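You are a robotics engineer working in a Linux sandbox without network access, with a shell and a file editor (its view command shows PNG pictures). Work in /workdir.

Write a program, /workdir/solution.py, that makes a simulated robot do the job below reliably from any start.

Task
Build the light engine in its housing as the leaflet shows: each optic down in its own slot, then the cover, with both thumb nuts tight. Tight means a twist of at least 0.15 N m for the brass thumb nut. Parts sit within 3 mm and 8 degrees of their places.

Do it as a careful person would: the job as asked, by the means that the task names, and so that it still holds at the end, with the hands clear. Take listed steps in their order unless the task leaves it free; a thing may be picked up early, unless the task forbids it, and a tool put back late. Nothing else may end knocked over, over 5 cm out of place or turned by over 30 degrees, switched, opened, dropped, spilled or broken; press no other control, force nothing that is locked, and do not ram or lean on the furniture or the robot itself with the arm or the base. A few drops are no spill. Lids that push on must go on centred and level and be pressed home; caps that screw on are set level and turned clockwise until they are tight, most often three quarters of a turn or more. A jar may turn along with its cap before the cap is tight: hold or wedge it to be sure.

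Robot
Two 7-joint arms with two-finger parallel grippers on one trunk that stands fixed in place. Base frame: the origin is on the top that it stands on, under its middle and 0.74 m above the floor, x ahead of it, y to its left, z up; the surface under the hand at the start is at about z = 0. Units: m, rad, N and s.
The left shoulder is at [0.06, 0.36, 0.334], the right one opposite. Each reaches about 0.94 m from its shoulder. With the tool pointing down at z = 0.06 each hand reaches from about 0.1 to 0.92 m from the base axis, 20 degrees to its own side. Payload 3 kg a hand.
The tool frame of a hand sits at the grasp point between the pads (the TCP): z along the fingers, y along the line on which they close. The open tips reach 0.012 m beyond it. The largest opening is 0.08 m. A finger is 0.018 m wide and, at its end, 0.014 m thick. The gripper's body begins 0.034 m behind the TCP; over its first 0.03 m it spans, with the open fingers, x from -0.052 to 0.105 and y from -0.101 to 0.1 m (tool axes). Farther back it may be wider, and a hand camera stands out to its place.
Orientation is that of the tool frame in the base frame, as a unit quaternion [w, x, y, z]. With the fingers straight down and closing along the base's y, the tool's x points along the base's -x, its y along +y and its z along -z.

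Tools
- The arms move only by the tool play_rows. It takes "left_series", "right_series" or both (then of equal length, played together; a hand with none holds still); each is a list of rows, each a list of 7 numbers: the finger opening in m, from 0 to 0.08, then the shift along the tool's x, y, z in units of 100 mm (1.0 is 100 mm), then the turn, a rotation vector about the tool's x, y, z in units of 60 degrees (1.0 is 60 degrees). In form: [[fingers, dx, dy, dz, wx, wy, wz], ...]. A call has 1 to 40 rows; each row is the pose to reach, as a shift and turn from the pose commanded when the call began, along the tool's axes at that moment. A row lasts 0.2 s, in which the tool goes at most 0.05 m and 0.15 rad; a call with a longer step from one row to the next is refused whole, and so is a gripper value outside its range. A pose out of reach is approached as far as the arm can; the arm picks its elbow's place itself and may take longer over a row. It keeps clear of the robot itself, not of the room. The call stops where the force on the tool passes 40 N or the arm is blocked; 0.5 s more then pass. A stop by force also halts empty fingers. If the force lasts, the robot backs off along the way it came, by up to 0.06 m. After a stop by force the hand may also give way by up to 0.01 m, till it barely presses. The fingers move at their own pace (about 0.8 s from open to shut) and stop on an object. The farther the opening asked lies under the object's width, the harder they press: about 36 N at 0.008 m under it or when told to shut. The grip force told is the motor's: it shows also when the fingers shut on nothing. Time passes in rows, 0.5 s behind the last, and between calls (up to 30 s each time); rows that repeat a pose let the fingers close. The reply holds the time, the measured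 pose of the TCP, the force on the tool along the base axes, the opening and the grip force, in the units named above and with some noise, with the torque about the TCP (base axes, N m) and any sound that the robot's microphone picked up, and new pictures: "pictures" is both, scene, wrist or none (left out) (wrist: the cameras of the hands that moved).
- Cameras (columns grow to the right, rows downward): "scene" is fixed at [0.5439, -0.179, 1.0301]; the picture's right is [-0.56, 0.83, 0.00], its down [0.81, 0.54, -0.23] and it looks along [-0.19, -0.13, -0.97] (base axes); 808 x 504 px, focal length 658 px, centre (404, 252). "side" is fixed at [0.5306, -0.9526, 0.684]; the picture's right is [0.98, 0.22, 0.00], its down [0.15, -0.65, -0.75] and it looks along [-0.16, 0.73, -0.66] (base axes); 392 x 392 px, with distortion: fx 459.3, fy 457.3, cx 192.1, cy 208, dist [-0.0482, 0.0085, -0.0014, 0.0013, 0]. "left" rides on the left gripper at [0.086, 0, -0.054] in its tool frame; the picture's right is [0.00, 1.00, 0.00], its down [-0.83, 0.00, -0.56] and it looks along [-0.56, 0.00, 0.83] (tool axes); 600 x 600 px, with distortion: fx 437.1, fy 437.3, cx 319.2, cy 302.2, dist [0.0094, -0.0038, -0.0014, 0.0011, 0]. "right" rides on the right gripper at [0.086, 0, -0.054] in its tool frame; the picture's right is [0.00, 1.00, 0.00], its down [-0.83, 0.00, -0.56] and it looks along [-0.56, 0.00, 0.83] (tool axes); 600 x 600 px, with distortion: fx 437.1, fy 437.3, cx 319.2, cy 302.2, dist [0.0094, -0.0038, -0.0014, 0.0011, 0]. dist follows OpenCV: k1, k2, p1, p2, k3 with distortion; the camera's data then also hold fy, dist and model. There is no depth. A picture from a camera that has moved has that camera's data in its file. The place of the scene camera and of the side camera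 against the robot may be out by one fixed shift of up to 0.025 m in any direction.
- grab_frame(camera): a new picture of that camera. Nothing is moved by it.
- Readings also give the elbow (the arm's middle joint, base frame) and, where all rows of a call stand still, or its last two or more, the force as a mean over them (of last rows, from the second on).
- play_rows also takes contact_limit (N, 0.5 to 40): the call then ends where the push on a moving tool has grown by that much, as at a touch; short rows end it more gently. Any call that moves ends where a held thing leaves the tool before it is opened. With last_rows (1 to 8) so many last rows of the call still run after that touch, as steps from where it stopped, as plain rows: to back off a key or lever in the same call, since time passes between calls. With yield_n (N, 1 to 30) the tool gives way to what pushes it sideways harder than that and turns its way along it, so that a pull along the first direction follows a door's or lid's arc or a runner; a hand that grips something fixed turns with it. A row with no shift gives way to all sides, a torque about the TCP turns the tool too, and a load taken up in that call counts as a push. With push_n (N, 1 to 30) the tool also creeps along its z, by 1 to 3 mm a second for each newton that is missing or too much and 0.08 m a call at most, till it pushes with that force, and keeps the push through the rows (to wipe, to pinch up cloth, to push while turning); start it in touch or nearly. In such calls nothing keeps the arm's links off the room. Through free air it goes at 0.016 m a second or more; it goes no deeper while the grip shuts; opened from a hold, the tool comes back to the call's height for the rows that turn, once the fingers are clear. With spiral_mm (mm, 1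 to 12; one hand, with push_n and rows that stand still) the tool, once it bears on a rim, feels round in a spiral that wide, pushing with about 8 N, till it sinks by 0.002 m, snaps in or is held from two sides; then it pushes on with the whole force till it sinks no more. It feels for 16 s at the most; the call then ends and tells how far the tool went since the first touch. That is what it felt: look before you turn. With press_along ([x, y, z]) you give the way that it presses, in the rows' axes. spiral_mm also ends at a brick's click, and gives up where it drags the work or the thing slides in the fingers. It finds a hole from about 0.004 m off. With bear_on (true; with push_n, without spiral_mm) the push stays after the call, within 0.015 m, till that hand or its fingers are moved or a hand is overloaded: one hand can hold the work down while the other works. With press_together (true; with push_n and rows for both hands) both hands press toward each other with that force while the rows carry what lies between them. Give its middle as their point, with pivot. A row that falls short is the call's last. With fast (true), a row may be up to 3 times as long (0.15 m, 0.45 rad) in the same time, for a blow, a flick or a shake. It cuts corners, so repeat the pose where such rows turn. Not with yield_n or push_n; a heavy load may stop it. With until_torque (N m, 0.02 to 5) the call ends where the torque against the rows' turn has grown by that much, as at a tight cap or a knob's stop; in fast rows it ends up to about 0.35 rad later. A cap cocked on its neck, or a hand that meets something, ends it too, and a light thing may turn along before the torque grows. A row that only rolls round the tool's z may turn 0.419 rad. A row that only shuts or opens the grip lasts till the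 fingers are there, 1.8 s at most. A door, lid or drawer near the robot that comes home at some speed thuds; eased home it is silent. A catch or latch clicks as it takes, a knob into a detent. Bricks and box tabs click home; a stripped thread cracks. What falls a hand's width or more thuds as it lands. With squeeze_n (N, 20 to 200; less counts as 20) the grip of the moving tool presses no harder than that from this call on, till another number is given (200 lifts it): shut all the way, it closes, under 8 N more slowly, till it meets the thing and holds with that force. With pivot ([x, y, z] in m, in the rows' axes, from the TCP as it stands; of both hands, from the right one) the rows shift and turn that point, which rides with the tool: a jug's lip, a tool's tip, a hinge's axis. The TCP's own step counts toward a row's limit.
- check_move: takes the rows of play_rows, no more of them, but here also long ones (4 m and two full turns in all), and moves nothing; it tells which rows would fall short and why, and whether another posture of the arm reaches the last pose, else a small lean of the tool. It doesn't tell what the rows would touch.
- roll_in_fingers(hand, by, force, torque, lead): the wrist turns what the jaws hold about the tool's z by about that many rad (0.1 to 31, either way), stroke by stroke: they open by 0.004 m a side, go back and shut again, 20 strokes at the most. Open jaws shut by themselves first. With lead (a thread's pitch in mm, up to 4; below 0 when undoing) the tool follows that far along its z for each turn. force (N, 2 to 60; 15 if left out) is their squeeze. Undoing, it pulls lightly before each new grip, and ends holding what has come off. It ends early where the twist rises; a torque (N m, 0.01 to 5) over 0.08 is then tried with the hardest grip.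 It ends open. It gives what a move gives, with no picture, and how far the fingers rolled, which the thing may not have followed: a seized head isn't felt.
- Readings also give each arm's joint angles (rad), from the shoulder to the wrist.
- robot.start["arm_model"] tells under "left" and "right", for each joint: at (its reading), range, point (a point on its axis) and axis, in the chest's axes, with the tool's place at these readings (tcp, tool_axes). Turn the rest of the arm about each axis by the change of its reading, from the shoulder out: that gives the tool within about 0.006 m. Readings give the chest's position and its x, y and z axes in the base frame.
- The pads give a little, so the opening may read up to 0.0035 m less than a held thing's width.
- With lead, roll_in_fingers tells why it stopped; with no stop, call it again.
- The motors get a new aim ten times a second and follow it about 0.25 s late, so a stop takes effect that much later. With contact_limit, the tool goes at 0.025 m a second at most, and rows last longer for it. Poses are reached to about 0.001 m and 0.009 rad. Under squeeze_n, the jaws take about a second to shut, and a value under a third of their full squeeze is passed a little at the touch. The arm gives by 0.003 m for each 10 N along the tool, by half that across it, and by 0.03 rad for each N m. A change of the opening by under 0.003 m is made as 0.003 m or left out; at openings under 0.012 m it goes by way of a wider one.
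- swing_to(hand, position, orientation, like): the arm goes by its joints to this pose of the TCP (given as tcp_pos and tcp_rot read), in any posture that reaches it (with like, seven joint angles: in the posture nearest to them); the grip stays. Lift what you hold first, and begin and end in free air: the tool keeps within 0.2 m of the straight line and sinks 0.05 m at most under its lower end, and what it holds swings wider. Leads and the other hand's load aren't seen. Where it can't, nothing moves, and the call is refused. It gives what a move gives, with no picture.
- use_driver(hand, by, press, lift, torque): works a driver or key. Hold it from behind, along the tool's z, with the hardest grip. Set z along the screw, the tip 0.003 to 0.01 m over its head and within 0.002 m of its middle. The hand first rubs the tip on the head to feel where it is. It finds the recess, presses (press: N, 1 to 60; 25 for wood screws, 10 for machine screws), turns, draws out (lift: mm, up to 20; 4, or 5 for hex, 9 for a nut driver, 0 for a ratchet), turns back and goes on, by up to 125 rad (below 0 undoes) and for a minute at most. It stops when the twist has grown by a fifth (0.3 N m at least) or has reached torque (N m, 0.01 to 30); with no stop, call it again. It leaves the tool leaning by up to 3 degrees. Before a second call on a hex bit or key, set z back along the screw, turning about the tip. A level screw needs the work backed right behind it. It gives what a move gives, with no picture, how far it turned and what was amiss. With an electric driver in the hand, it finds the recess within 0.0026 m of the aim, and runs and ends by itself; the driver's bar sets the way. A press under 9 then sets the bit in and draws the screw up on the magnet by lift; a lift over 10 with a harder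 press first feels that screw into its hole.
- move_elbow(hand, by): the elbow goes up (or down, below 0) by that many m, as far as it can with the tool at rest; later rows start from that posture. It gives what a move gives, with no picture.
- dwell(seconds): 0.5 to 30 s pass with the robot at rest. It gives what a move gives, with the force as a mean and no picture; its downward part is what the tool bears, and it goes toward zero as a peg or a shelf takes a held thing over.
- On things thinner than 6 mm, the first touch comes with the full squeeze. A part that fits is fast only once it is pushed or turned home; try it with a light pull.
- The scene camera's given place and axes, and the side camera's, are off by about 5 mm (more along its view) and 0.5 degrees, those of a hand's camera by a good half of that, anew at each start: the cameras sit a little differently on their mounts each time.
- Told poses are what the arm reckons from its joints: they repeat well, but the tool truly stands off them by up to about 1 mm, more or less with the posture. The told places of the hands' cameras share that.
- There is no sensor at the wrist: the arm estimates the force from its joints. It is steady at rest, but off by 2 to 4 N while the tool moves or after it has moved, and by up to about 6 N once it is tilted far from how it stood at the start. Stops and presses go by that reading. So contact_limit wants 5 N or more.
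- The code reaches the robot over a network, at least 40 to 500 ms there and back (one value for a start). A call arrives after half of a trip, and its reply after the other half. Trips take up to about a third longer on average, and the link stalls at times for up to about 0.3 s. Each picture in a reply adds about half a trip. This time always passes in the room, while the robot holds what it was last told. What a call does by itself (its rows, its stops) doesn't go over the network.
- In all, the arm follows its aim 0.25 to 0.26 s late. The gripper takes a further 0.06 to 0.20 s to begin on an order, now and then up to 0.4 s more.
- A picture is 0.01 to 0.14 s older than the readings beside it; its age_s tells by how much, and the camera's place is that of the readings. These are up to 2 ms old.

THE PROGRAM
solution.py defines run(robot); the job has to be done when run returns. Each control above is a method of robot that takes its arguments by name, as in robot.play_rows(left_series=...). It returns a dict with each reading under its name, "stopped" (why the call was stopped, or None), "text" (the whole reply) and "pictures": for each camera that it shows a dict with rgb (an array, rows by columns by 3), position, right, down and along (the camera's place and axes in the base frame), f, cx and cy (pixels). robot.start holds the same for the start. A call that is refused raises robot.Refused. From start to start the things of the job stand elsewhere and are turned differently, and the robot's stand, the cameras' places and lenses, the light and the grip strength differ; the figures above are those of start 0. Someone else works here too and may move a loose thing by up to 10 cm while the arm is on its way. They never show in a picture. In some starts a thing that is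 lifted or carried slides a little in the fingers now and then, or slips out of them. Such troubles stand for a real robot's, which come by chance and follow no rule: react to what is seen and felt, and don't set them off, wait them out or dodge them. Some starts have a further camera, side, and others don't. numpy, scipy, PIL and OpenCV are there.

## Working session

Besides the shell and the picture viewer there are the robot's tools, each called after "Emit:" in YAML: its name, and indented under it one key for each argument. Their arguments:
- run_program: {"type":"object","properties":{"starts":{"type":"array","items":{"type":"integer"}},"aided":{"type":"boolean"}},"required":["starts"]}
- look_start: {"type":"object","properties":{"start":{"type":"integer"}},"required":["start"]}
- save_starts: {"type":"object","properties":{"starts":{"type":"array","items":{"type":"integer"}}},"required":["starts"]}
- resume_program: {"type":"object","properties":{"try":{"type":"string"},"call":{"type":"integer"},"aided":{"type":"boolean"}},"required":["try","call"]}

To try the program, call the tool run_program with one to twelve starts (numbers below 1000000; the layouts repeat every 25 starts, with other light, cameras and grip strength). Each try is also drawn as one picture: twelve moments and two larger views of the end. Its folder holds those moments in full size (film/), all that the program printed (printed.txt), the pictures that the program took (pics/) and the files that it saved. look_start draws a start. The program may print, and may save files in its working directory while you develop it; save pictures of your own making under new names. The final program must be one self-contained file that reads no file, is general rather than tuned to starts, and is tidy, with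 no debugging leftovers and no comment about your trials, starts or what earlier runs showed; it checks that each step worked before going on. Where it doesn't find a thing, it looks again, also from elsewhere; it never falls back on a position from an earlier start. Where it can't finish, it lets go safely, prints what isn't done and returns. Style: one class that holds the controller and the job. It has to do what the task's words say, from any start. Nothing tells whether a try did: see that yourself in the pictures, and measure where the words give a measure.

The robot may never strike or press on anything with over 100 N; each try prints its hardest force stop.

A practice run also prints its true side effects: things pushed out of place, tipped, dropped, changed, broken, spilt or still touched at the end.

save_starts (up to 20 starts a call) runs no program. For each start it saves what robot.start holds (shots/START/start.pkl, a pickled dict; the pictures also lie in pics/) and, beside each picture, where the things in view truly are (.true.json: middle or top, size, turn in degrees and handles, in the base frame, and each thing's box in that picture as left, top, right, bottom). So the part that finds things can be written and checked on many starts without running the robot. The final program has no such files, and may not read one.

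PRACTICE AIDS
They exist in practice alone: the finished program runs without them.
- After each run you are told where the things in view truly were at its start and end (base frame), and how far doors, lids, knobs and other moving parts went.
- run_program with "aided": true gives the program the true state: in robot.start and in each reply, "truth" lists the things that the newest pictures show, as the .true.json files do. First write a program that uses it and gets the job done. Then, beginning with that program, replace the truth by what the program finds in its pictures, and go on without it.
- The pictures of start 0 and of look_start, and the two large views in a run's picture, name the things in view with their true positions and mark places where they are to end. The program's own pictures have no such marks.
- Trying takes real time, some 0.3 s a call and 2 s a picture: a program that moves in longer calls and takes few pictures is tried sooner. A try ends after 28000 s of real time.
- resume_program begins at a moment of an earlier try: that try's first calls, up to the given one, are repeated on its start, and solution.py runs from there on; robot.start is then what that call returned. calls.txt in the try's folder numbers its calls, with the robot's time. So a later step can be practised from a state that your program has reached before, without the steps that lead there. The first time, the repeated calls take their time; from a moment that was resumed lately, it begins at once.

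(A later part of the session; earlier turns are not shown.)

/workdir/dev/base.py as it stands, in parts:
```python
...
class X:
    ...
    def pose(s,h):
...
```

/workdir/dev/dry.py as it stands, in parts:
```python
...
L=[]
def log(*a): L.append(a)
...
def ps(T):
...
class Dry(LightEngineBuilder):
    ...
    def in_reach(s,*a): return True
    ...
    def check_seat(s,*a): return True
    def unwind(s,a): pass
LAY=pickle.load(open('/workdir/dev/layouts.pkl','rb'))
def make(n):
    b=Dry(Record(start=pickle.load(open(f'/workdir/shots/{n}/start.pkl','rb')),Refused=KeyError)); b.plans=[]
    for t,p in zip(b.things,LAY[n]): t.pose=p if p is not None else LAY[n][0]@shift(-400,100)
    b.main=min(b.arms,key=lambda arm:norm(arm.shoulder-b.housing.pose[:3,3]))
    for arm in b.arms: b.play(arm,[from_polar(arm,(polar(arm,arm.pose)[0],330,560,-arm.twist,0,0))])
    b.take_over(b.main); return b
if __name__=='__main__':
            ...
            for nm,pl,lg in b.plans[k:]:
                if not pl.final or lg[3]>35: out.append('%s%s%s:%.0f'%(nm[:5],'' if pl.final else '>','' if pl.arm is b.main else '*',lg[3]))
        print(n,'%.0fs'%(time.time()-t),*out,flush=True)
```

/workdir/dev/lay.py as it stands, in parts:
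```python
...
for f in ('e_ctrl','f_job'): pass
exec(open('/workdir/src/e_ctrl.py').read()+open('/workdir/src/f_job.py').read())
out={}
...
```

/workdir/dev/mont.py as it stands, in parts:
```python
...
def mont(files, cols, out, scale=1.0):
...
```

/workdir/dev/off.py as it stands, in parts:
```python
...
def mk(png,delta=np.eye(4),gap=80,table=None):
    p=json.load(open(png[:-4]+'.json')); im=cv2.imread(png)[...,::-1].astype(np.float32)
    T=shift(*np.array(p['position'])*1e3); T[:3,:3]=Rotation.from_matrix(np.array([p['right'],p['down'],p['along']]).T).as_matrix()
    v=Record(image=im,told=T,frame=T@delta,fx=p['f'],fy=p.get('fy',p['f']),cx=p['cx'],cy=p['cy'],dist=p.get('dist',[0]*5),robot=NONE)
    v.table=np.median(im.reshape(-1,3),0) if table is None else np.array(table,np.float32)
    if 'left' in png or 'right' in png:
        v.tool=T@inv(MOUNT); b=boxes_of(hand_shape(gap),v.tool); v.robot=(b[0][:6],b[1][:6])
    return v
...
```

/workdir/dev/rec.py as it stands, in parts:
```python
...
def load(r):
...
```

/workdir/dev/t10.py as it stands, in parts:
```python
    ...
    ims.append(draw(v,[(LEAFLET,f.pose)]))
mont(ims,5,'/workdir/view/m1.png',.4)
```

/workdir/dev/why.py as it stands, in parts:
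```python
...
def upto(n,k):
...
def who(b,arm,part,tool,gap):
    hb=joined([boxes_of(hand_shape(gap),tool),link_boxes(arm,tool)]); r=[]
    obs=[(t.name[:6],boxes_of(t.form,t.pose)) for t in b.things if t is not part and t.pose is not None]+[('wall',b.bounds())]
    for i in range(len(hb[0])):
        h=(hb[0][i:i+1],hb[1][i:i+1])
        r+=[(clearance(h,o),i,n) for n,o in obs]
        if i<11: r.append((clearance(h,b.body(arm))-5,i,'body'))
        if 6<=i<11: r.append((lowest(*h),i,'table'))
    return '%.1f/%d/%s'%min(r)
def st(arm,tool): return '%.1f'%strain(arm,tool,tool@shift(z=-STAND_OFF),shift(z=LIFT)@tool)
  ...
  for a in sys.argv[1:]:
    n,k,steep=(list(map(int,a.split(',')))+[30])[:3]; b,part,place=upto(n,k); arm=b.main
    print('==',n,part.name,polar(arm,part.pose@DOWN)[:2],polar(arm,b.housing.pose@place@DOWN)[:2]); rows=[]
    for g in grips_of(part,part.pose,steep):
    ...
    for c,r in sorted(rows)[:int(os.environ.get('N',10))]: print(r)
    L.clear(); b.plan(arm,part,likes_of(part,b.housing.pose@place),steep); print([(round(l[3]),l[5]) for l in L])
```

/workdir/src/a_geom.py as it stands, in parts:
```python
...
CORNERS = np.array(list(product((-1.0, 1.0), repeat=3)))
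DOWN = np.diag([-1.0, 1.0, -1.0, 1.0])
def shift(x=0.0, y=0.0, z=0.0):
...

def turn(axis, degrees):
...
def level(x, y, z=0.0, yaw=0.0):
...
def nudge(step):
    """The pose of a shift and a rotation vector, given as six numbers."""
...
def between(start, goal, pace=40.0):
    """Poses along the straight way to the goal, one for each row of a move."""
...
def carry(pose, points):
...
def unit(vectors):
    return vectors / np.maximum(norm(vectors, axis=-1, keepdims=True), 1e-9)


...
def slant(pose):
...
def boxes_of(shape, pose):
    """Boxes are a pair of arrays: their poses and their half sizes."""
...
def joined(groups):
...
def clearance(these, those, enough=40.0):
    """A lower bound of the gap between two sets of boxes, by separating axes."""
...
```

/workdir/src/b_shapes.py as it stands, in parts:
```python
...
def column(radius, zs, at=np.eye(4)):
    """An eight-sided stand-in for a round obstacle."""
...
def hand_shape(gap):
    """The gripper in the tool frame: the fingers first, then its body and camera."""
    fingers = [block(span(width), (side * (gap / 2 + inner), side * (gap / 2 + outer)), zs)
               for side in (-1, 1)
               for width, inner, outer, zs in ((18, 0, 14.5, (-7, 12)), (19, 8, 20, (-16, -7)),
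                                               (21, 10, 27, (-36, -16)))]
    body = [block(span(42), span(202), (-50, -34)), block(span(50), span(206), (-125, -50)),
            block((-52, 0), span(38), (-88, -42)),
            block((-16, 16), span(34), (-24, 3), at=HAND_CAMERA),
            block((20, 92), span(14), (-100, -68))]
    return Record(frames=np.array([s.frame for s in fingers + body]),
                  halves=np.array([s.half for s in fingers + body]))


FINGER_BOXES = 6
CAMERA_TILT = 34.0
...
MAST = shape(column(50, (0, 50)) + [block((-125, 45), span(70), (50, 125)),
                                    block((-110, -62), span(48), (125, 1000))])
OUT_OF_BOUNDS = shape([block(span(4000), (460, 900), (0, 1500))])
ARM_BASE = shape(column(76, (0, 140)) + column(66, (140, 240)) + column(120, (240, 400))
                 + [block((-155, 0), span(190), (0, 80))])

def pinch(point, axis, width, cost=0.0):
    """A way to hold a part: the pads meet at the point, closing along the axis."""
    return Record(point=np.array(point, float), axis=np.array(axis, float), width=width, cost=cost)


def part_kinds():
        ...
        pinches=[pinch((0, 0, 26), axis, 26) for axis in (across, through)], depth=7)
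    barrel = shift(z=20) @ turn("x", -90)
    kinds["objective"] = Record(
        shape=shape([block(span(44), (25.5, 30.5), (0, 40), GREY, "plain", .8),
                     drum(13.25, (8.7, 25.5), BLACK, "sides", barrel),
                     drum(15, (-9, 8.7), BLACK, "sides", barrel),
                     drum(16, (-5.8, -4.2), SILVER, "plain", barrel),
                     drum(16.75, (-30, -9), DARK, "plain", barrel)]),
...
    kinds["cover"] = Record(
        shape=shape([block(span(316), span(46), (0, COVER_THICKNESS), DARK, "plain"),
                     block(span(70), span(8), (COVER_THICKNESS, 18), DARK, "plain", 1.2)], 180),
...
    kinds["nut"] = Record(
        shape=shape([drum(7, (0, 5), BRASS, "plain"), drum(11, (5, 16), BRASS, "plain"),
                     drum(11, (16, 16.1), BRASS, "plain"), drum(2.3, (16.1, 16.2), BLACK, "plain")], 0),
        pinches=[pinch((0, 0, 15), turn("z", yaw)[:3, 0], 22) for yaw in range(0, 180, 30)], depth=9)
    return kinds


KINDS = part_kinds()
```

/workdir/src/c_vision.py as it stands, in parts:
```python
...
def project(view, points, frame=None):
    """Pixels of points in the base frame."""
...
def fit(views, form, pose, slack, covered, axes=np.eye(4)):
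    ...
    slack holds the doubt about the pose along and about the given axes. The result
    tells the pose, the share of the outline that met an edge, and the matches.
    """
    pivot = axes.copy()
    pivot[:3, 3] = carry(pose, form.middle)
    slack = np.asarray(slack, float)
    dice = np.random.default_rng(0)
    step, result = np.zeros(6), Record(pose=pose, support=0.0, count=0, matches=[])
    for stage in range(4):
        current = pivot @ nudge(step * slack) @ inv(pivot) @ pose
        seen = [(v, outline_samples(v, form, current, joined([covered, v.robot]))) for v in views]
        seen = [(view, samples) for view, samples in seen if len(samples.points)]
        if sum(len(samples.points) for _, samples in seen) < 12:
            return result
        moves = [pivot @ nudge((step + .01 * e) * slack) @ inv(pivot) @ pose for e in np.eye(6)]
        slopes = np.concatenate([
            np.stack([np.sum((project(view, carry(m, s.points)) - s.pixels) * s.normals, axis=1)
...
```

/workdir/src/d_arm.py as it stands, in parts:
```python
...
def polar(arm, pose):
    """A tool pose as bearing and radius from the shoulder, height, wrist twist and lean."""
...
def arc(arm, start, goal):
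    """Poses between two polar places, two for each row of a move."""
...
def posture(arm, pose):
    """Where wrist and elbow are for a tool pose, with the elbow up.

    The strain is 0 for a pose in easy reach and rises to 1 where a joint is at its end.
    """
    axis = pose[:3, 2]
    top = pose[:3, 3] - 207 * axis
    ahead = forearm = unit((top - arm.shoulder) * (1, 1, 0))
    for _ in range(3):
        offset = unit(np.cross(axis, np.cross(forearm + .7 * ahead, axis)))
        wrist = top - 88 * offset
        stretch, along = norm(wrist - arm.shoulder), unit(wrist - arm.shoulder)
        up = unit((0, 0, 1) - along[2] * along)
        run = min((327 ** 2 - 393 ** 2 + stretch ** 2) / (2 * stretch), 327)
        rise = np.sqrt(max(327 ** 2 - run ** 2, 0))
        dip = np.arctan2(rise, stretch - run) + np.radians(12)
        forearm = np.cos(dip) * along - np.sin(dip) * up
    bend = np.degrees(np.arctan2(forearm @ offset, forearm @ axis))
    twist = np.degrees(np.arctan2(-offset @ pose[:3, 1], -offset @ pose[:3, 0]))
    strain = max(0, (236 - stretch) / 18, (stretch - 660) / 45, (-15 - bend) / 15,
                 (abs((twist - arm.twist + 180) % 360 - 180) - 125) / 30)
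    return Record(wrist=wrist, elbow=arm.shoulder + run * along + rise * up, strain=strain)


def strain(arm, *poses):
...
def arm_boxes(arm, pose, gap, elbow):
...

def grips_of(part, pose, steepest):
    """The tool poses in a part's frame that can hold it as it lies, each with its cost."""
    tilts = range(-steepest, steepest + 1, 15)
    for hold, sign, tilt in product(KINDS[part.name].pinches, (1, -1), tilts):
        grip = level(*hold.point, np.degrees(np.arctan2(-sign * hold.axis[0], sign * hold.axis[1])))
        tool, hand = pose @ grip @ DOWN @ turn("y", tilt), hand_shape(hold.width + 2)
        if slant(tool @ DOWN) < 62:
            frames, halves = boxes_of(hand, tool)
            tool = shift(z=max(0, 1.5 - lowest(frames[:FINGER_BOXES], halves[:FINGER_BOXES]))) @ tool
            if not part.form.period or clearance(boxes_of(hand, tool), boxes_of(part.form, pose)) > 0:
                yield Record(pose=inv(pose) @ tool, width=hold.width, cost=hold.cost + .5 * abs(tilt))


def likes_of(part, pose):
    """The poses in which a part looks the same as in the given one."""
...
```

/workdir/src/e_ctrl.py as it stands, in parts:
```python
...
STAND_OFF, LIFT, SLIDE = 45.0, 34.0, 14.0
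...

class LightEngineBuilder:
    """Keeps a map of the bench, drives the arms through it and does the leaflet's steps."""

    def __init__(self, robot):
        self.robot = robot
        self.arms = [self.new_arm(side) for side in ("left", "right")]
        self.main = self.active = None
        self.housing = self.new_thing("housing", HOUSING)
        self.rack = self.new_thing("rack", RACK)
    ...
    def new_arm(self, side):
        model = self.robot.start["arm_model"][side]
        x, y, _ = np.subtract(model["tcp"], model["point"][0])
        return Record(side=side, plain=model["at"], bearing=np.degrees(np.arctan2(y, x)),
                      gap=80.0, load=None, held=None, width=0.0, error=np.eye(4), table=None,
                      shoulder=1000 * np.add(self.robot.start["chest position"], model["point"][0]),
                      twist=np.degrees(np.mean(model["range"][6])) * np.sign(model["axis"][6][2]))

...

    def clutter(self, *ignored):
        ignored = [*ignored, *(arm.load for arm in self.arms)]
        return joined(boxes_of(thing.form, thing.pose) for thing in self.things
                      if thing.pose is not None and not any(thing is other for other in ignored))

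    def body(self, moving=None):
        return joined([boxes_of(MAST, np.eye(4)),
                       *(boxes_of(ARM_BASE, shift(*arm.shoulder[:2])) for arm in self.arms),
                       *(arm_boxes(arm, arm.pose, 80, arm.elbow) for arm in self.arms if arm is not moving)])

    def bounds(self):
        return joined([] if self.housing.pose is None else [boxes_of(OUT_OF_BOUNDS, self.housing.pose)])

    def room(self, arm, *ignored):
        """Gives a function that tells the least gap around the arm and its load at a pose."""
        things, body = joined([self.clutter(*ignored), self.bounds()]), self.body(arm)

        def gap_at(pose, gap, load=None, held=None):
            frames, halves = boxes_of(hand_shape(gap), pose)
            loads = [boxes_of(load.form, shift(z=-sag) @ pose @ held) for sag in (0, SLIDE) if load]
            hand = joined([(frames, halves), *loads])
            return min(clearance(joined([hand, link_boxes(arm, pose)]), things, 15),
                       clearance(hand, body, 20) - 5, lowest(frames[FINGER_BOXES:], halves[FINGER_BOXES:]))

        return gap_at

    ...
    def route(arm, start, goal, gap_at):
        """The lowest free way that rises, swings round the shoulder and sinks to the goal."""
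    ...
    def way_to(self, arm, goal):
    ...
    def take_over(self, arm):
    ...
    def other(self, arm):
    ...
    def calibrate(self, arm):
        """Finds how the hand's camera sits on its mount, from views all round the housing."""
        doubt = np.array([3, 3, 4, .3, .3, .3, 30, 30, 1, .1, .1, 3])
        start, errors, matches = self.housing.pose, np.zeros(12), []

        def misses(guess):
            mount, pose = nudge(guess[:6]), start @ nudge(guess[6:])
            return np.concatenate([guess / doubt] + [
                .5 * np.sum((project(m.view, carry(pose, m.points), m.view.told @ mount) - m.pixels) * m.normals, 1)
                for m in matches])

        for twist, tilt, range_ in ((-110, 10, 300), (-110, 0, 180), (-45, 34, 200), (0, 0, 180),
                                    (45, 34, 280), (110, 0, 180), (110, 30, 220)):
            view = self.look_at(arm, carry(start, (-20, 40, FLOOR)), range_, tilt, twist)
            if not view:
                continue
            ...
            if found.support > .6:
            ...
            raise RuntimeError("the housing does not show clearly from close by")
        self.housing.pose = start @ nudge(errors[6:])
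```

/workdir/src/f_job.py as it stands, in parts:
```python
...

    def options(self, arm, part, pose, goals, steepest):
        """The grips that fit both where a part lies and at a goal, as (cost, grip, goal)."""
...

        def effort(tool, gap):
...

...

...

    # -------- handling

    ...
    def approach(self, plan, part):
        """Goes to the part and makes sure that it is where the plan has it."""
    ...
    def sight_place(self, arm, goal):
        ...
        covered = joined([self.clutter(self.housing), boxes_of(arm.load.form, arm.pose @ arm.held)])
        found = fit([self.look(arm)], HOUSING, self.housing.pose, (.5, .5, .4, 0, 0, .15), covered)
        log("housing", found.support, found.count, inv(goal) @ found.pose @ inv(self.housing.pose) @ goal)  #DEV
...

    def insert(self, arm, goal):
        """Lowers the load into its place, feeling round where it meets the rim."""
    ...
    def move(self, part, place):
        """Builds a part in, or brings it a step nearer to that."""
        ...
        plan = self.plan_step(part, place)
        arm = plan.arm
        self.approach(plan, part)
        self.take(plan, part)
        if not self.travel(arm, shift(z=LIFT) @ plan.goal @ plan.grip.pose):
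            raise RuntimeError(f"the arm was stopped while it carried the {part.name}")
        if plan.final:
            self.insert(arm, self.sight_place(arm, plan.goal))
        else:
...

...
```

```bash
cd /workdir && python3 - <<'E'
p='src/b_shapes.py'; s=open(p).read()
s=s.replace('''((18, 0, 14.5, (-7, 12)), (19, 8, 20, (-16, -7)),
                                               (21, 10, 27, (-36, -16)))]''','''((18, 0, 14.5, (-7, 12)), (19, 8, 20, (-15, -7)),
                                               (21, 10, 25, (-24, -15)), (21, 10, 27, (-36, -24)))]''').replace("FINGER_BOXES = 6","FINGER_BOXES = 8")
s=s.replace("pinches=[pinch((0, 0, 18), through, 8)], depth=12.5)","pinches=[pinch((x, 0, 18), through, 8, abs(x) / 2) for x in (0, -13, 13, -26, 26)], depth=12.5)")
open(p,'w').write(s)
p='src/d_arm.py'; s=open(p).read()
s=s.replace("        offset = unit(np.cross(axis, np.cross(forearm + .7 * ahead, axis)))\n","        heading = forearm + .7 * ahead\n        offset = unit(heading - (heading @ axis) * axis)\n")
open(p,'w').write(s)
p='src/a_geom.py'; s=open(p).read()
s=s.replace("    return vectors / np.maximum(norm(vectors, axis=-1, keepdims=True), 1e-9)","    return vectors / np.sqrt(np.square(vectors).sum(axis=-1, keepdims=True) + 1e-18)")
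open(p,'w').write(s)
p='src/e_ctrl.py'; s=open(p).read()
old=s[s.index("    def body("):s.index("    def bounds(")]
s=s.replace(old,'''    def body(self, *ignored):
        return joined([boxes_of(MAST, np.eye(4)),
                       *(boxes_of(ARM_BASE, shift(*arm.shoulder[:2])) for arm in self.arms),
                       *(arm_boxes(arm, arm.pose, 80, arm.elbow) for arm in without(self.arms, ignored))])

''')
old=s[s.index("    def clutter("):s.index("    def body(")]
s=s.replace(old,'''    def clutter(self, *ignored):
        things = without(self.things, [*ignored, *(arm.load for arm in self.arms)])
        return joined(boxes_of(thing.form, thing.pose) for thing in things if thing.pose is not None)

''')
s=s.replace("self.bounds()]), self.body(arm)\n","self.bounds()]), self.body(arm, *ignored)\n")
s=s.replace('''class LightEngineBuilder:''','''def without(items, ignored):
    return [item for item in items if all(item is not other for other in ignored)]


class LightEngineBuilder:''')
s=s.replace("error=np.eye(4), table=None,","error=np.eye(4), table=None, calibrated=False,")
s=s.replace("        self.housing.pose = start @ nudge(errors[6:])\n","        self.housing.pose, arm.calibrated = start @ nudge(errors[6:]), True\n")
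open(p,'w').write(s)
p='src/f_job.py'; s=open(p).read()
old=s[s.index("    def options("):s.index("    # -------- handling")]
new='''    def options(self, part, pose, goals, steepest):
        """The grips that fit both where a part lies and at one of the goals."""
        for arm in self.arms:
            gap_at, twist = self.room(arm, part, *self.arms), polar(arm, arm.pose)[3]
            bother = 10 * (arm is not self.active) + 30 * (not arm.calibrated)
            for grip in grips_of(part, pose, steepest):
                take = pose @ grip.pose
                cost = bother + grip.cost + effort(arm, take, grip.width + 8, gap_at)
                if cost == np.inf:
                    continue
                start = polar(arm, take)[3:]
                costs = [cost + .01 * abs(start[0] - twist) + effort(arm, goal @ grip.pose, grip.width + 6, gap_at)
                         + .03 * norm(polar(arm, goal @ grip.pose)[3:] - start) for goal in goals]
                for index in np.argsort(costs)[:2]:
                    if costs[index] < np.inf:
                        yield Record(cost=costs[index], arm=arm, grip=grip, goal=goals[index], final=False)

    def plan(self, part, goals, steepest):
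        """The easiest option that has free ways to the part and on to its goal."""
        options = self.options(part, part.pose, goals, steepest) if goals else []
        for plan in sorted(options, key=lambda option: option.cost)[:25]:
            arm, grip = plan.arm, plan.grip
            self.take_over(arm)
            gap_at = self.room(arm, part)
            take, put = part.pose @ grip.pose, plan.goal @ grip.pose
            ready, clear = take @ shift(z=-STAND_OFF), put @ shift(z=-STAND_OFF)
            lifted, hover = shift(z=LIFT) @ take, shift(z=LIFT) @ put
            legs = [self.way_to(arm, ready), between(ready, take), between(take, lifted),
                    self.route(arm, lifted, hover, lambda pose: gap_at(pose, grip.width, part, inv(grip.pose))),
                    between(hover, put), between(put, clear)]
            log("option", arm.side, part.name, plan.cost, ps(grip.pose), "".join(str(int(bool(leg))) for leg in legs), polar(arm, take).round().astype(int).tolist(), polar(arm, put).round().astype(int).tolist())  #DEV
            if all(legs) and self.in_reach(arm, *legs):
                plan.way = legs[0]
                plan.spare = 24 if min(gap_at(take, grip.width + wider) for wider in (8, 24)) > 6 else 8
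                return plan
        return None

    def free_spots(self, part, rest):
        """Places on the bench, handy for an arm, each with the part's poses that fit there."""
        others = joined([self.clutter(part), self.body(*self.arms), self.bounds()])
        spots = carry(self.housing.pose, list(product(range(-420, 301, 30), range(-180, 241, 30), [0])))
        ranked = []
        for x, y, _ in spots:
            awkward = min(abs(norm((x, y) - arm.shoulder[:2]) - 480) for arm in self.arms)
            free = clearance((shift(x, y, 30)[None], np.full((1, 3), 5)), others, 70)
            ranked.append((.1 * norm((x, y) - part.pose[:2, 3]) + .2 * awkward - free, x, y))
        chosen = []
        for _, *spot in sorted(ranked):
            if all(norm(np.subtract(spot, other)) > 70 for other in chosen) and len(chosen) < 8:
                poses = [level(*spot, 0, yaw) @ rest for yaw in range(0, 360, 30)]
                poses = [pose for pose in poses if clearance(boxes_of(part.form, pose), others) > 15]
                if poses:
                    chosen.append(spot)
                    yield poses

    def plan_step(self, part, place):
        """Plans to build a part in, or else to set it down where that can be done next."""
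        goals, steepest = likes_of(part, self.housing.pose @ place), 0 if part.name == "nut" else 30
        plan = self.plan(part, goals, steepest)
        if plan:
            plan.final = True
            return plan
        for poses in self.free_spots(part, np.eye(4)):
            plan = self.plan(part, [pose for pose in poses if any(self.options(part, pose, goals, steepest))], 60)
            if plan:
                return plan
        raise RuntimeError(f"no hand can get at the {part.name}")

'''
s=s.replace(old,new)
s=s.replace('''        arm = plan.arm
        self.approach(plan, part)
''','''        arm = plan.arm
        if plan.final and not arm.calibrated:
            self.calibrate(arm)
            return
        self.approach(plan, part)
''').replace("self.housing.pose, (.5, .5, .4, 0, 0, .15), covered)","self.housing.pose, (.8, .8, .5, 0, 0, .15), covered)")
open(p,'w').write(s)
p='src/e_ctrl.py'; s=open(p).read()
s=s.replace('''class LightEngineBuilder:''','''def effort(arm, tool, gap, gap_at):
    """How awkward it is for an arm to take or leave something at a pose."""
    worst = strain(arm, tool, tool @ shift(z=-STAND_OFF), shift(z=LIFT) @ tool)
    if worst >= 1:
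        return np.inf
    free = min(gap_at(tool @ shift(z=-back), gap) for back in (0, 20))
    return 20 * worst + 25 / free if free > .9 else np.inf


class LightEngineBuilder:''')
open(p,'w').write(s)
s=open('dev/dry.py').read()
s=s.replace("    def unwind(s,a): pass\n","    def unwind(s,a): pass\n    def calibrate(s,a): a.calibrated=True\n").replace("b.take_over(b.main); return b","b.take_over(b.main); b.main.calibrated=True; return b").replace("range(3):","range(4):").replace("if not pl.final or lg[3]>35:","if not pl.final or lg[3]>45 or pl.arm is not b.main:")
open('dev/dry.py','w').write(s)
s=open('dev/why.py').read()
s=s.replace("i<11: r.append((clearance(h,b.body(arm))","i<13: r.append((clearance(h,b.body(*b.arms))").replace("6<=i<11","8<=i<13").replace("b.plan(arm,part,","b.plan(part,").replace("arm=b.main\n","arm=b.other(b.main) if os.environ.get('FAR') else b.main\n").replace("(round(l[3]),l[5])","(l[1][0],round(l[3]),l[5])")
open('dev/why.py','w').write(s)
E
cat > dev/dry2.sh <<'E'
#!/bin/bash
cd /workdir; export OMP_NUM_THREADS=1 OPENBLAS_NUM_THREADS=1
timeout 560 python3 dev/dry.py "list($1)[0::2]" $2 > /tmp/a.txt 2>&1 &  timeout 560 python3 dev/dry.py "list($1)[1::2]" $2 > /tmp/b.txt 2>&1; wait; sort -n /tmp/a.txt /tmp/b.txt
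E
chmod +x dev/dry2.sh; dev/dry2.sh "range(25)" 0,7,15,16,17,18
```

```text
0 8s prism>:26 objec>:17 nut>:29
1 6s prism*:36 relay*:16 objec>*:17 objec*:9 nut*:38
2 2s prism:51 objec:60 nut*:19 nut*:39
3 15s objec*:5 cover*:15 nut>*:11 nut*:10
4 3s prism*:22 objec*:51 cover*:6 nut*:10 nut*:27
5 7s prism*:30 objec>*:27 objec*:64 nut*:28
6 3s nut*:11 nut*:27
7 2s objec*:19 cover*:22 nut*:11 nut*:34
8 22s prism*:31 FAIL:objective objec>*:25 objec>*:7 objec>*:3 objec>*:3 cover*:15 nut*:11 nut*:28
9 9s prism*:22 FAIL:objective objec>*:5 objec>*:4 objec>*:4 objec>*:4 cover*:9 nut*:44
10 6s objec>:16 objec:50
11 6s FAIL:objective nut*:11
12 4s prism*:28 objec>:19 objec:48 nut*:38
13 12s FAIL:objective objec>:16 objec>:14 objec>:14 objec>:14 FAIL:cover nut>*:58 nut*:11
14 6s prism*:43 objec>*:25 objec*:5 cover*:7 FAIL:nut nut*:10
15 2s prism*:23 objec*:20 cover*:8 nut*:13 nut*:27
16 3s objec*:5 cover*:7 nut*:11 nut>*:19 nut*:26
17 6s objec*:42 cover*:24 nut*:10 nut>*:28 nut*:27
18 14s FAIL:objective cover>:5 nut*:10 FAIL:nut
19 3s objec>:19
20 5s prism*:23 objec>:18 objec*:16 cover*:35 nut>:13
21 6s FAIL:objective nut*:18
22 3s objec*:6 cover*:14 nut*:11 nut>*:14 nut*:27
23 3s objec*:9 cover*:8 nut*:13
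24 7s prism*:23 objec>*:7 objec*:8 cover*:8
```

```bash
cd /workdir && cat > dev/w2.py <<'E'
import sys; sys.path.insert(0,'/workdir/dev')
from why import *
for a in sys.argv[1:]:
    n,k=map(int,a.split(',')); b,part,place=upto(n,k); print('==',n,part.name,[polar(arm,part.pose@DOWN)[:2] for arm in b.arms])
    for it in range(2):
        L.clear()
        try: b.move(part,place)
        except RuntimeError as e: print(e)
        print(ps(inv(b.housing.pose)@part.pose),*['%s%d:%s'%(l[1][0],l[3],l[5]) for l in L if l[0]=='option'][:14])
        if part.place is not None or not L: break
    if not b.plans:
      for arm in b.arms:
        r=[(float(st(arm,part.pose@g.pose)),who(b,arm,part,part.pose@g.pose,g.width+8),g) for g in grips_of(part,part.pose,60)]
        r.sort(key=lambda x:max(x[0]-1,0)*18+max(0,1-float(x[1].split('/')[0])))
        print(arm.side,*['s%.1f,%s,t%.0f'%(s,w,slant(part.pose@g.pose@DOWN)) for s,w,g in r[:5]])
E
python3 dev/w2.py 8,15 9,15 11,15 13,15 18,15 21,15 13,16 14,17 18,18
```

```text
== 8 objective [array([-74.2, 528.1]), array([ 55.8, 256.1])]
[-270 -30 -0 | 0 0 45] r43:111111
[-270 -30 -0 | 0 0 45] l48:111111
== 9 objective [array([-92.3, 493.4]), array([ 95. , 227.9])]
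[-360 -150 0 | 0 0 46] l65:111011 l86:111011 r34:111111
[-360 -150 0 | 0 0 46] l64:111011 l87:111011 r33:111111
== 11 objective [array([-54.2, 505.6]), array([ 46.3, 428.7])]
no hand can get at the objective
[-78 155 0 | 0 0 -93]
left s0.2,-6.1/8/leafle,t0 s0.0,-6.1/8/leafle,t0 s0.2,-6.9/8/leafle,t15 s0.0,-6.9/8/leafle,t15 s0.1,-10.1/8/leafle,t15
right s0.0,-6.1/8/leafle,t0 s0.4,-6.1/8/leafle,t0 s0.0,-6.9/8/leafle,t15 s0.0,-6.9/8/leafle,t15 s0.0,-10.1/8/leafle,t15
== 13 objective [array([-90.8, 262.2]), array([ 90.5, 457.8])]
[-420 90 0 | 0 0 135] r16:111111
[-420 90 0 | 0 0 135] l80:111011 r14:111111
== 18 objective [array([-79.3, 756.1]), array([ -9.3, 141.9])]
no hand can get at the objective
[-52 -189 0 | 0 0 34]
left s0.0,-15.8/8/body,t60 s0.0,-23.9/8/body,t45 s1.0,-23.9/8/body,t45 s0.0,-32.5/8/body,t30 s0.0,-33.1/11/table,t60
right s0.6,-15.8/8/body,t60 s0.9,-33.1/11/table,t60 s1.2,-30.5/8/body,t60 s1.2,-43.1/11/table,t60 s3.4,-23.9/8/body,t45
== 21 objective [array([-81.7, 623.7]), array([ 48.8, 136.6])]
no hand can get at the objective
[-159 -128 0 | 0 0 115]
left s0.1,-2.9/8/body,t45 s0.0,-12.7/8/body,t30 s0.0,-12.7/8/body,t30 s1.1,-14.8/13/blue p,t60 s0.1,-19.7/11/housin,t45
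right s0.0,-14.8/13/blue p,t60 s2.2,-2.9/8/body,t45 s2.2,-19.7/11/housin,t45 s0.0,-43.1/11/table,t60 s5.0,-12.7/8/body,t30
== 13 cover [array([-80.5, 396.1]), array([ 78.7, 335.8])]
no hand can get at the cover
[-305 8 0 | 0 0 98]
left s0.8,-4.5/8/housin,t15 s0.0,-4.5/8/housin,t15 s0.9,-5.6/9/body,t15 s0.0,-5.6/9/body,t15 s0.0,-6.1/9/body,t0
right s0.0,-4.5/8/housin,t15 s0.0,-4.5/8/housin,t15 s0.0,-5.6/9/body,t15 s0.0,-5.6/9/body,t15 s0.0,-6.1/9/body,t0
== 14 nut [array([-88.8, 599.8]), array([ 84.3, 120.9])]
no hand can get at the nut
[-191 -179 0 | 0 0 57]
left s0.0,0.8/11/body,t45 s0.0,-1.2/10/body,t30 s0.5,-2.2/11/body,t45 s0.5,-3.0/11/body,t45 s0.0,-3.3/10/body,t30
right s1.1,-2.2/11/body,t45 s1.1,-3.0/11/body,t45 s0.0,-8.7/10/table,t60 s0.0,-8.7/10/table,t60 s0.0,-11.6/10/nut,t60
== 18 nut [array([-67.9, 551.2]), array([ 45.3, 294.4])]
no hand can get at the nut
[-170 21 0 | 0 0 51]
left s0.0,0.9/0/housin,t30 s0.0,0.4/0/housin,t45 s0.0,-0.6/0/housin,t15 s0.8,-5.3/8/cover,t0 s0.0,-5.3/8/cover,t0
right s1.1,-5.3/8/cover,t0 s1.1,-5.3/8/cover,t0 s1.1,-8.9/0/housin,t0 s1.1,-9.5/6/lens a,t0 s1.1,-9.5/3/lens a,t0
```

```bash
cd /workdir && python3 - <<'E'
p='src/b_shapes.py'; s=open(p).read()
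s=s.replace("pinches=[pinch((0, -15, 22), across, 33.5), pinch((0, 28, 32), across, 44, 10)], depth=12)",'''pinches=[pinch((0, -15, 22), across, 33.5), pinch((0, 28, 32), across, 44, 10),
                 pinch((0, .25, 26), through, 60.5, MAKESHIFT)], depth=12)''')
s=s.replace("pinches=[pinch((x, 0, 18), through, 8, abs(x) / 2) for x in (0, -13, 13, -26, 26)], depth=12.5)",'''pinches=[pinch((x, 0, 18), through, 8, abs(x) / 2) for x in (0, -13, 13, -26, 26)]
        + [pinch((0, 0, 18), across, 70, MAKESHIFT)], depth=12.5)''')
s=s.replace('''pinches=[pinch((0, 0, 15), turn("z", yaw)[:3, 0], 22) for yaw in range(0, 180, 30)], depth=9)''','''pinches=[pinch((0, 0, z), turn("z", yaw)[:3, 0], 22, cost)
                 for z, cost, pace in ((15, 0, 30), (20.5, MAKESHIFT, 15))
                 for yaw in range(0, 180, pace)], depth=9)''')
s=s.replace('''def pinch(''','''# A pinch of this cost serves to shift a part on the bench, but not to build it in.
MAKESHIFT = 25.0


def pinch(''').replace("column(76, (0, 140)) + column(66, (140, 240))","column(76, (0, 60)) + column(68, (60, 240))")
open(p,'w').write(s)
p='src/d_arm.py'; s=open(p).read()
s=s.replace('''def grips_of(part, pose, steepest):''','''def grips_of(part, pose, final):''').replace('''    tilts = range(-steepest, steepest + 1, 15)
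    for hold, sign, tilt in product(KINDS[part.name].pinches, (1, -1), tilts):''','''    steepest = 60 if not final else 0 if part.name == "nut" else 30
    pinches = [hold for hold in KINDS[part.name].pinches if hold.cost < MAKESHIFT or not final]
    for hold, sign, tilt in product(pinches, (1, -1), range(-steepest, steepest + 1, 15)):''')
open(p,'w').write(s)
p='src/f_job.py'; s=open(p).read()
s=s.replace("goals, steepest = likes_of(part, self.housing.pose @ place), 0 if part.name == \"nut\" else 30\n        plan = self.plan(part, goals, steepest)\n        if plan:\n            plan.final = True\n","goals = likes_of(part, self.housing.pose @ place)\n        plan = self.plan(part, goals, True)\n        if plan:\n")
s=s.replace("pose, goals, steepest))], 60)","pose, goals, True))], False)").replace("steepest","final").replace("final=False)","final=final)")
s=s.replace("        chosen = []\n","        chosen = [part.pose[:2, 3]]\n").replace(".1 * norm((x, y) - part.pose[:2, 3])",".1 * norm((x, y) - self.housing.pose[:2, 3])")
open(p,'w').write(s)
p='src/e_ctrl.py'; s=open(p).read()
s=s.replace("clearance(hand, body, 20) - 5","clearance(hand, body, 18) - 3")
open(p,'w').write(s)
for f in ('dev/why.py','dev/w2.py'):
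    s=open(f).read(); s=s.replace("[30])","[1])").replace("part.pose,60)","part.pose,False)").replace("))-5,i","))-3,i"); open(f,'w').write(s)
E
python3 dev/w2.py 8,15 9,15 11,15 13,15 18,15 21,15 13,16 14,17 18,18; dev/dry2.sh "range(25)"
```

```text
== 8 objective [array([-74.2, 528.1]), array([ 55.8, 256.1])]
[-300 -60 -0 | 0 0 -45] r44:111111
[-300 -60 -0 | 0 0 -45] l47:111111
== 9 objective [array([-92.3, 493.4]), array([ 95. , 227.9])]
[-240 180 0 | 0 0 76] l65:111011 l86:111011 r31:111111
[-240 180 0 | 0 0 76] r33:111011 l56:111011 l104:111111
== 11 objective [array([-54.2, 505.6]), array([ 46.3, 428.7])]
[-180 -60 0 | 0 0 -134] l77:111111
[-180 -60 0 | 0 0 -134] l53:111111
== 13 objective [array([-90.8, 262.2]), array([ 90.5, 457.8])]
[-180 -120 0 | 0 0 -165] r26:111111
[-420 90 0 | 0 0 135] l82:111011 l91:011011 r39:111111
== 18 objective [array([-79.3, 756.1]), array([ -9.3, 141.9])]
[-270 -30 0 | 0 0 75] r54:111111
[-270 -30 0 | 0 0 75] l50:111011 l73:111011 l89:111111
== 21 objective [array([-81.7, 623.7]), array([ 48.8, 136.6])]
[-240 -90 0 | 0 0 135] r63:111111
[-330 -120 0 | 0 0 105] l50:111011 l64:111011 l87:111011 l34:111111
== 13 cover [array([-80.5, 396.1]), array([ 78.7, 335.8])]
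[-270 -60 0 | 0 0 135] l70:111111
[-62 68 50 | 0 0 -0] r28:111111
== 14 nut [array([-88.8, 599.8]), array([ 84.3, 120.9])]
[-180 -60 0 | 0 0 -105] l73:111011 l75:111111
[-180 -60 0 | 0 0 -105] l40:111111
== 18 nut [array([-67.9, 551.2]), array([ 45.3, 294.4])]
[-270 -30 0 | 0 0 45] l83:111111
[-270 -30 0 | 0 0 45] l57:111111
0 38s prism>:26 FAIL:ultraviolet filter objec>:18 nut>:28
1 21s prism*:36 red p*:27 green*:19 blue *:27 mirro*:61 mirro*:26 mirro*:22 relay*:16 pink *:27 FAIL:yellow splitter lens *:22 lens >*:35 lens *:16 conde*:40 conve*:18 objec*:29 nut*:38
2 9s prism:51 objec:59 nut*:15 nut*:39
3 8s objec*:5 cover*:15 nut*:15
4 9s prism*:22 objec*:51 cover*:6 nut*:10 nut*:27
5 10s prism*:25 red p:60 blue :49 objec*:28 nut*:28
6 9s nut*:11 nut*:27
7 8s objec*:19 cover*:22 nut*:11 nut*:34
8 10s prism*:27 objec>*:25 objec*:11 cover*:16 nut*:12 nut*:27
9 12s prism*:22 objec>*:15 objec*:5 cover*:8 nut*:44
10 11s objec>:12
11 10s red p:51 blue :51 objec>*:77 objec*:23 nut*:21
12 11s prism*:28 objec>:27 objec*:39 cover*:14 nut*:10 nut*:29
13 20s blue :51 FAIL:objective objec>:27 objec>:39 objec>:40 objec>:39 cover>*:71 nut>*:58 nut*:11
14 13s prism*:43 red p:45 blue :52 objec>*:13 objec*:5 cover*:7 nut>*:37 nut*:10 nut*:10
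15 9s prism*:22 objec*:20 cover*:8 nut*:13 nut*:27
16 11s objec*:5 cover*:7 nut*:11 nut>*:19 nut*:26
17 14s objec*:42 cover*:24 nut*:10 nut>*:25 nut*:26
18 19s objec>:55 objec*:50 cover*:10 nut*:11 nut>*:43 nut*:28
19 9s objec>:19
20 12s prism*:23 objec>:23 objec*:15 cover*:35 nut>:13 nut*:36
21 20s blue :52 FAIL:objective objec>:64 objec>*:35 objec>*:34 objec>*:34 nut*:18
22 11s objec*:6 cover*:14 nut*:11 nut>*:13 nut*:27
23 9s objec*:9 cover*:8 nut*:12
24 13s prism*:22 objec>:48
```

```bash
cd /workdir && cat > dev/w3.py <<'E'
import sys; sys.path.insert(0,'/workdir/dev')
from why import *
n,k,pre=map(int,sys.argv[1].split(',')); b,part,place=upto(n,k)
for _ in range(pre): b.move(part,place)
o=sorted(b.options(part,part.pose,likes_of(part,b.housing.pose@place),True),key=lambda o:o.cost)[0]; arm=o.arm; b.take_over(arm)
print([polar(a,a.pose) for a in b.arms])
g=b.room(arm,part); G=lambda p:g(p,o.grip.width,part,inv(o.grip.pose))
s,e=shift(z=LIFT)@part.pose@o.grip.pose,shift(z=LIFT)@o.goal@o.grip.pose; ends=np.array([polar(arm,s),polar(arm,e)]); print(ends,G(s),G(e))
for h in (100,160,320):
    t=ends.copy(); t[:,2]=h
    print(h,*['%.0f/%.1f/%.0f'%(G(p),strain(arm,p),clearance(boxes_of(hand_shape(40),p),b.body(arm))) for l in (arc(arm,ends[0],t[0]),arc(arm,*t),arc(arm,t[1],ends[1])) for p in l[::2]])
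E
python3 dev/w3.py 21,15,1; python3 dev/w3.py 13,15,1; N=30 python3 dev/why.py 0,12 | grep -E "==|w5|\[-?0 -?0 29" | head -12;  FAR=1 N=30 python3 dev/why.py 1,9 | grep -E "==|w5|\[-?0 -?0 29" | head -12
```

```text
[array([-30., 330., 560.,  45.,  -0.,   0.]), array([-60., 330., 560., -45.,  -0.,   0.])]
[[-82.  538.8  56.  127.   -0.    0. ]
 [-70.4 730.1  68.  -19.6  -0.    0. ]] 15 5.200000499988941
100 15/0.1/21 12/0.0/15 10/0.0/13 6/0.0/9 3/0.0/6 3/0.0/6 5/0.0/8 3/0.0/6 3/0.0/6 5/0.0/8 9/0.0/12 12/0.0/15 12/0.0/15 12/0.0/15 12/0.0/15 12/0.0/15 14/0.0/26 14/0.0/40 9/0.0/40
160 15/0.1/21 4/0.1/7 -29/0.1/-26 -33/0.0/-30 -41/0.0/-38 -46/0.0/-43 -48/0.0/-45 -48/0.0/-45 -47/0.0/-44 -48/0.0/-45 -48/0.0/-45 -47/0.0/-44 -43/0.0/-40 -37/0.0/-34 -29/0.0/-26 -18/0.0/-15 -6/0.0/-3 8/0.0/11 15/0.0/26 15/0.0/40 15/0.0/40 15/0.0/40 9/0.0/40
320 15/0.1/21 -10/0.1/-7 -29/0.1/-26 -29/0.1/-26 -29/0.1/-26 -29/0.1/-26 -33/0.0/-30 -37/0.0/-34 -42/0.0/-39 -45/0.0/-42 -46/0.0/-43 -45/0.0/-42 -46/0.0/-43 -46/0.0/-43 -44/0.0/-41 -40/0.0/-37 -33/0.0/-30 -29/0.0/-26 -18/0.0/-15 -6/0.0/-3 8/0.0/11 15/0.0/26 15/0.1/40 15/0.1/40 15/0.0/40 15/0.0/40 15/0.0/40 15/0.0/40 9/0.0/40
[array([-30., 330., 560.,  45.,  -0.,   0.]), array([-60., 330., 560., -45.,  -0.,   0.])]
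[[-82.8 560.9  56.    7.8   9.1  12. ]
 [-71.1 698.2  68.  160.9 -13.5  -6.6]] 15 5.200000474397195
100 15/0.0/31 15/0.0/22 15/0.0/22 15/0.0/21 15/0.0/20 15/0.0/19 15/0.0/18 2/0.0/5 -11/0.0/-8 -16/0.0/-13 -13/0.0/-10 -9/0.0/-6 -3/0.0/-0 -1/0.0/2 1/0.0/4 9/0.0/12 7/0.0/10 6/0.0/9 15/0.0/22 15/0.0/30 15/0.0/29 15/0.0/26 15/0.0/26 15/0.2/25 15/0.4/24 14/0.5/36 13/0.7/40 9/0.8/40
160 15/0.0/31 12/0.0/15 -12/0.0/-9 -11/0.0/-8 -12/0.0/-9 -14/0.0/-11 -19/0.0/-16 -24/0.0/-21 -36/0.0/-33 -45/0.0/-42 -46/0.0/-43 -47/0.0/-44 -47/0.0/-44 -48/0.0/-45 -48/0.0/-45 -47/0.0/-44 -46/0.0/-43 -37/0.0/-34 -21/0.0/-18 -4/0.0/-1 -7/0.0/-4 -10/0.0/-7 -13/0.0/-10 -15/0.0/-12 -14/0.1/-11 -13/0.2/-10 -8/0.4/-5 4/0.6/7 15/0.8/21 15/0.8/29 15/0.8/40 9/0.8/40
320 15/0.0/31 -2/0.0/1 -12/0.0/-9 -28/0.0/-25 -28/0.0/-25 -28/0.0/-25 -28/0.0/-25 -30/0.0/-27 -28/0.0/-25 -35/0.0/-32 -41/0.0/-38 -40/0.0/-37 -43/0.0/-40 -47/0.0/-44 -50/0.0/-47 -55/0.0/-52 -54/0.0/-51 -52/0.0/-49 -46/0.0/-43 -44/0.0/-41 -36/0.0/-33 -23/0.0/-20 -7/0.0/-4 -13/0.0/-10 -18/0.0/-15 -21/0.0/-18 -23/0.0/-20 -21/0.1/-18 -15/0.3/-12 -6/0.5/-3 7/0.7/10 15/0.8/23 15/0.9/29 15/0.9/29 15/0.9/29 15/0.8/29 15/0.8/29 9/0.8/40
== 0 ultraviolet filter [ -0.7 532.5] [ 46.4 335.2]
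[-0 0 29 | -180 0 -90] w36 take tw-9 s0.0 8.0/0/rack | tw44 s0.0 0.1/0/object | tw-136 s0.4 0.1/4/object
[-0 0 29 | 180 0 90] w36 take tw171 s1.5 8.0/0/rack | tw-136 s0.4 0.1/4/object | tw44 s0.0 0.1/0/object
[-0 0 29 | 180 -15 -90] w36 take tw-9 s0.0 6.1/0/rack | tw44 s0.0 0.1/0/object | tw-136 s0.0 0.1/4/object
[-0 0 29 | 180 -15 90] w36 take tw171 s1.7 6.1/0/rack | tw-136 s0.0 0.1/4/object | tw44 s0.0 0.1/0/object
[-0 0 29 | 180 15 -90] w36 take tw-9 s0.0 6.1/0/rack | tw44 s0.0 0.1/0/object | tw-136 s1.2 0.1/4/object
[-0 0 29 | 180 15 90] w36 take tw171 s1.3 6.1/0/rack | tw-136 s1.2 0.1/4/object | tw44 s0.0 0.1/0/object
[-0 0 30 | 180 0 -0] w5 take tw81 s0.0 9.0/0/rack | tw134 s0.3 -9.5/0/housin | tw-46 s0.0 -9.5/4/housin
[-0 0 30 | 180 0 180] w5 take tw-99 s0.0 9.0/0/rack | tw-46 s0.0 -9.5/4/housin | tw134 s0.3 -9.5/0/housin
[-0 0 29 | -180 -30 -90] w36 take tw-9 s0.0 5.1/0/rack | tw44 s0.0 -0.3/0/housin | tw-136 s0.0 -0.3/0/housin
[-0 0 29 | -180 30 -90] w36 take tw-9 s0.0 5.1/0/rack | tw44 s0.0 -5.7/11/yellow | tw-136 s1.7 -0.3/0/housin
[-0 0 29 | 180 -30 90] w36 take tw171 s0.8 5.1/0/rack | tw-136 s0.0 -0.3/4/housin | tw44 s0.0 -0.3/4/housin
== 1 yellow splitter [ 89.3 430.5] [ 61.1 625.2]
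[0 -0 29 | 180 0 -90] w42 take tw179 s1.8 -41.0/9/body | tw164 s1.3 2.0/0/housin | tw-16 s0.0 2.0/0/housin
[0 -0 29 | 180 0 90] w42 take tw-1 s0.0 -41.0/9/body | tw-16 s0.0 2.0/0/housin | tw164 s1.3 2.0/0/housin
[0 -0 29 | 180 -15 -90] w42 take tw179 s1.2 -49.2/9/body | tw164 s1.7 0.1/0/housin | tw-16 s0.0 0.1/0/housin
[0 -0 29 | 180 -15 90] w42 take tw-1 s0.0 -46.1/9/body | tw-16 s0.0 0.1/0/housin | tw164 s1.7 0.1/0/housin
[0 -0 29 | 180 15 -90] w42 take tw179 s1.4 -46.1/9/body | tw164 s1.2 0.1/0/housin | tw-16 s0.0 0.1/0/housin
[0 -0 29 | 180 15 90] w42 take tw-1 s0.0 -49.2/9/body | tw-16 s0.0 0.1/0/housin | tw164 s1.2 0.1/0/housin
[0 -0 30 | -180 0 -180] w5 take tw89 s0.0 -16.3/10/body | tw74 s0.0 8.0/4/housin | tw-106 s0.0 8.0/0/housin
[0 -0 30 | 180 0 -0] w5 take tw-91 s0.0 -47.4/11/body | tw-106 s0.0 8.0/0/housin | tw74 s0.0 8.0/4/housin
[-3 -0 30 | -180 0 -180] w5 take tw89 s0.0 -13.3/10/body | tw75 s0.0 5.3/4/housin | tw-106 s0.0 5.3/0/housin
[-3 -0 30 | 180 0 -0] w5 take tw-91 s0.0 -47.4/11/body | tw-105 s0.0 5.3/0/housin | tw74 s0.0 5.3/4/housin
[0 -0 29 | -180 30 90] w42 take tw-1 s0.0 -56.1/9/body | tw-16 s0.0 -0.3/4/housin | tw164 s1.1 -3.1/8/blue p
```

```bash
cd /workdir && cat > dev/t12.py <<'E'
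import sys; sys.path.insert(0,'/workdir/dev')
from off import *
c=[]
for f in glob.glob('/workdir/runs/0*/pics/*.json')+glob.glob('/workdir/shots/*/pics/*.json'):
    if 'true' in f: continue
    p=json.load(open(f)); d=np.array([0,0,.07])-p['position']; z=d@p['along']
    if z>0 and abs(d@p['right'])/z<.33*(1 if 'side' in f else 1.6) and abs(d@p['down'])/z<.33*(1 if 's' in f[-10:-5].replace('pics','') else 1.6): c.append((p['f']/z,f,np.degrees(np.arctan2(-d[1],-d[0])),np.degrees(np.arcsin(-d[2]/norm(d)))))
c.sort(reverse=True); pick=[]
for x in c:
    if all(abs(x[2]-y[2])+2*abs(x[3]-y[3])>35 for y in pick): pick.append(x)
ims=[]
for x in pick[:6]:
    v=mk(x[1][:-5]+'.png'); cc=project(v,np.array([-20,0,70.])); h=x[0]*.13; z=200/h
    M=np.array([[z,0,200-z*cc[0]],[0,z,200-z*cc[1]]]); im=cv2.warpAffine((280*(v.image[...,::-1]/255)**.6).clip(0,255).astype(np.uint8),M,(400,400),flags=cv2.INTER_CUBIC)
    for fr,hh in list(zip(MAST.frames,MAST.halves)):
        P=project(v,carry(fr,CORNERS*hh))@M[:,:2].T+M[:,2]; cv2.polylines(im,[cv2.convexHull(P.astype(np.int32))],True,(0,255,0))
    print(x); ims.append(im)
mont(ims,3,'/workdir/view/m1.png')
E
python3 dev/t12.py | cut -c1-150
```

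```text
(np.float64(1464.1974578302927), '/workdir/runs/014_start7/pics/137_left.json', np.float64(22.47993839312285), np.float64(-0.9489793383793275))
(np.float64(1197.1183709330567), '/workdir/runs/013_start6/pics/045_right.json', np.float64(83.52604403132769), np.float64(81.49772491331636))
(np.float64(1089.2673671420891), '/workdir/runs/013_start6/pics/037_right.json', np.float64(-67.2502487898808), np.float64(70.87949604466728))
(np.float64(862.841758177375), '/workdir/runs/009_start7/pics/072_right.json', np.float64(-38.998841909097244), np.float64(-0.5149347829767471))
(np.float64(648.0896908862311), '/workdir/shots/0/pics/000_scene.json', np.float64(-18.21661394412531), np.float64(59.18840792334325))
(np.float64(605.8990647974188), '/workdir/shots/21/pics/000_scene.json', np.float64(-9.348546843612503), np.float64(76.39329412300903))
```

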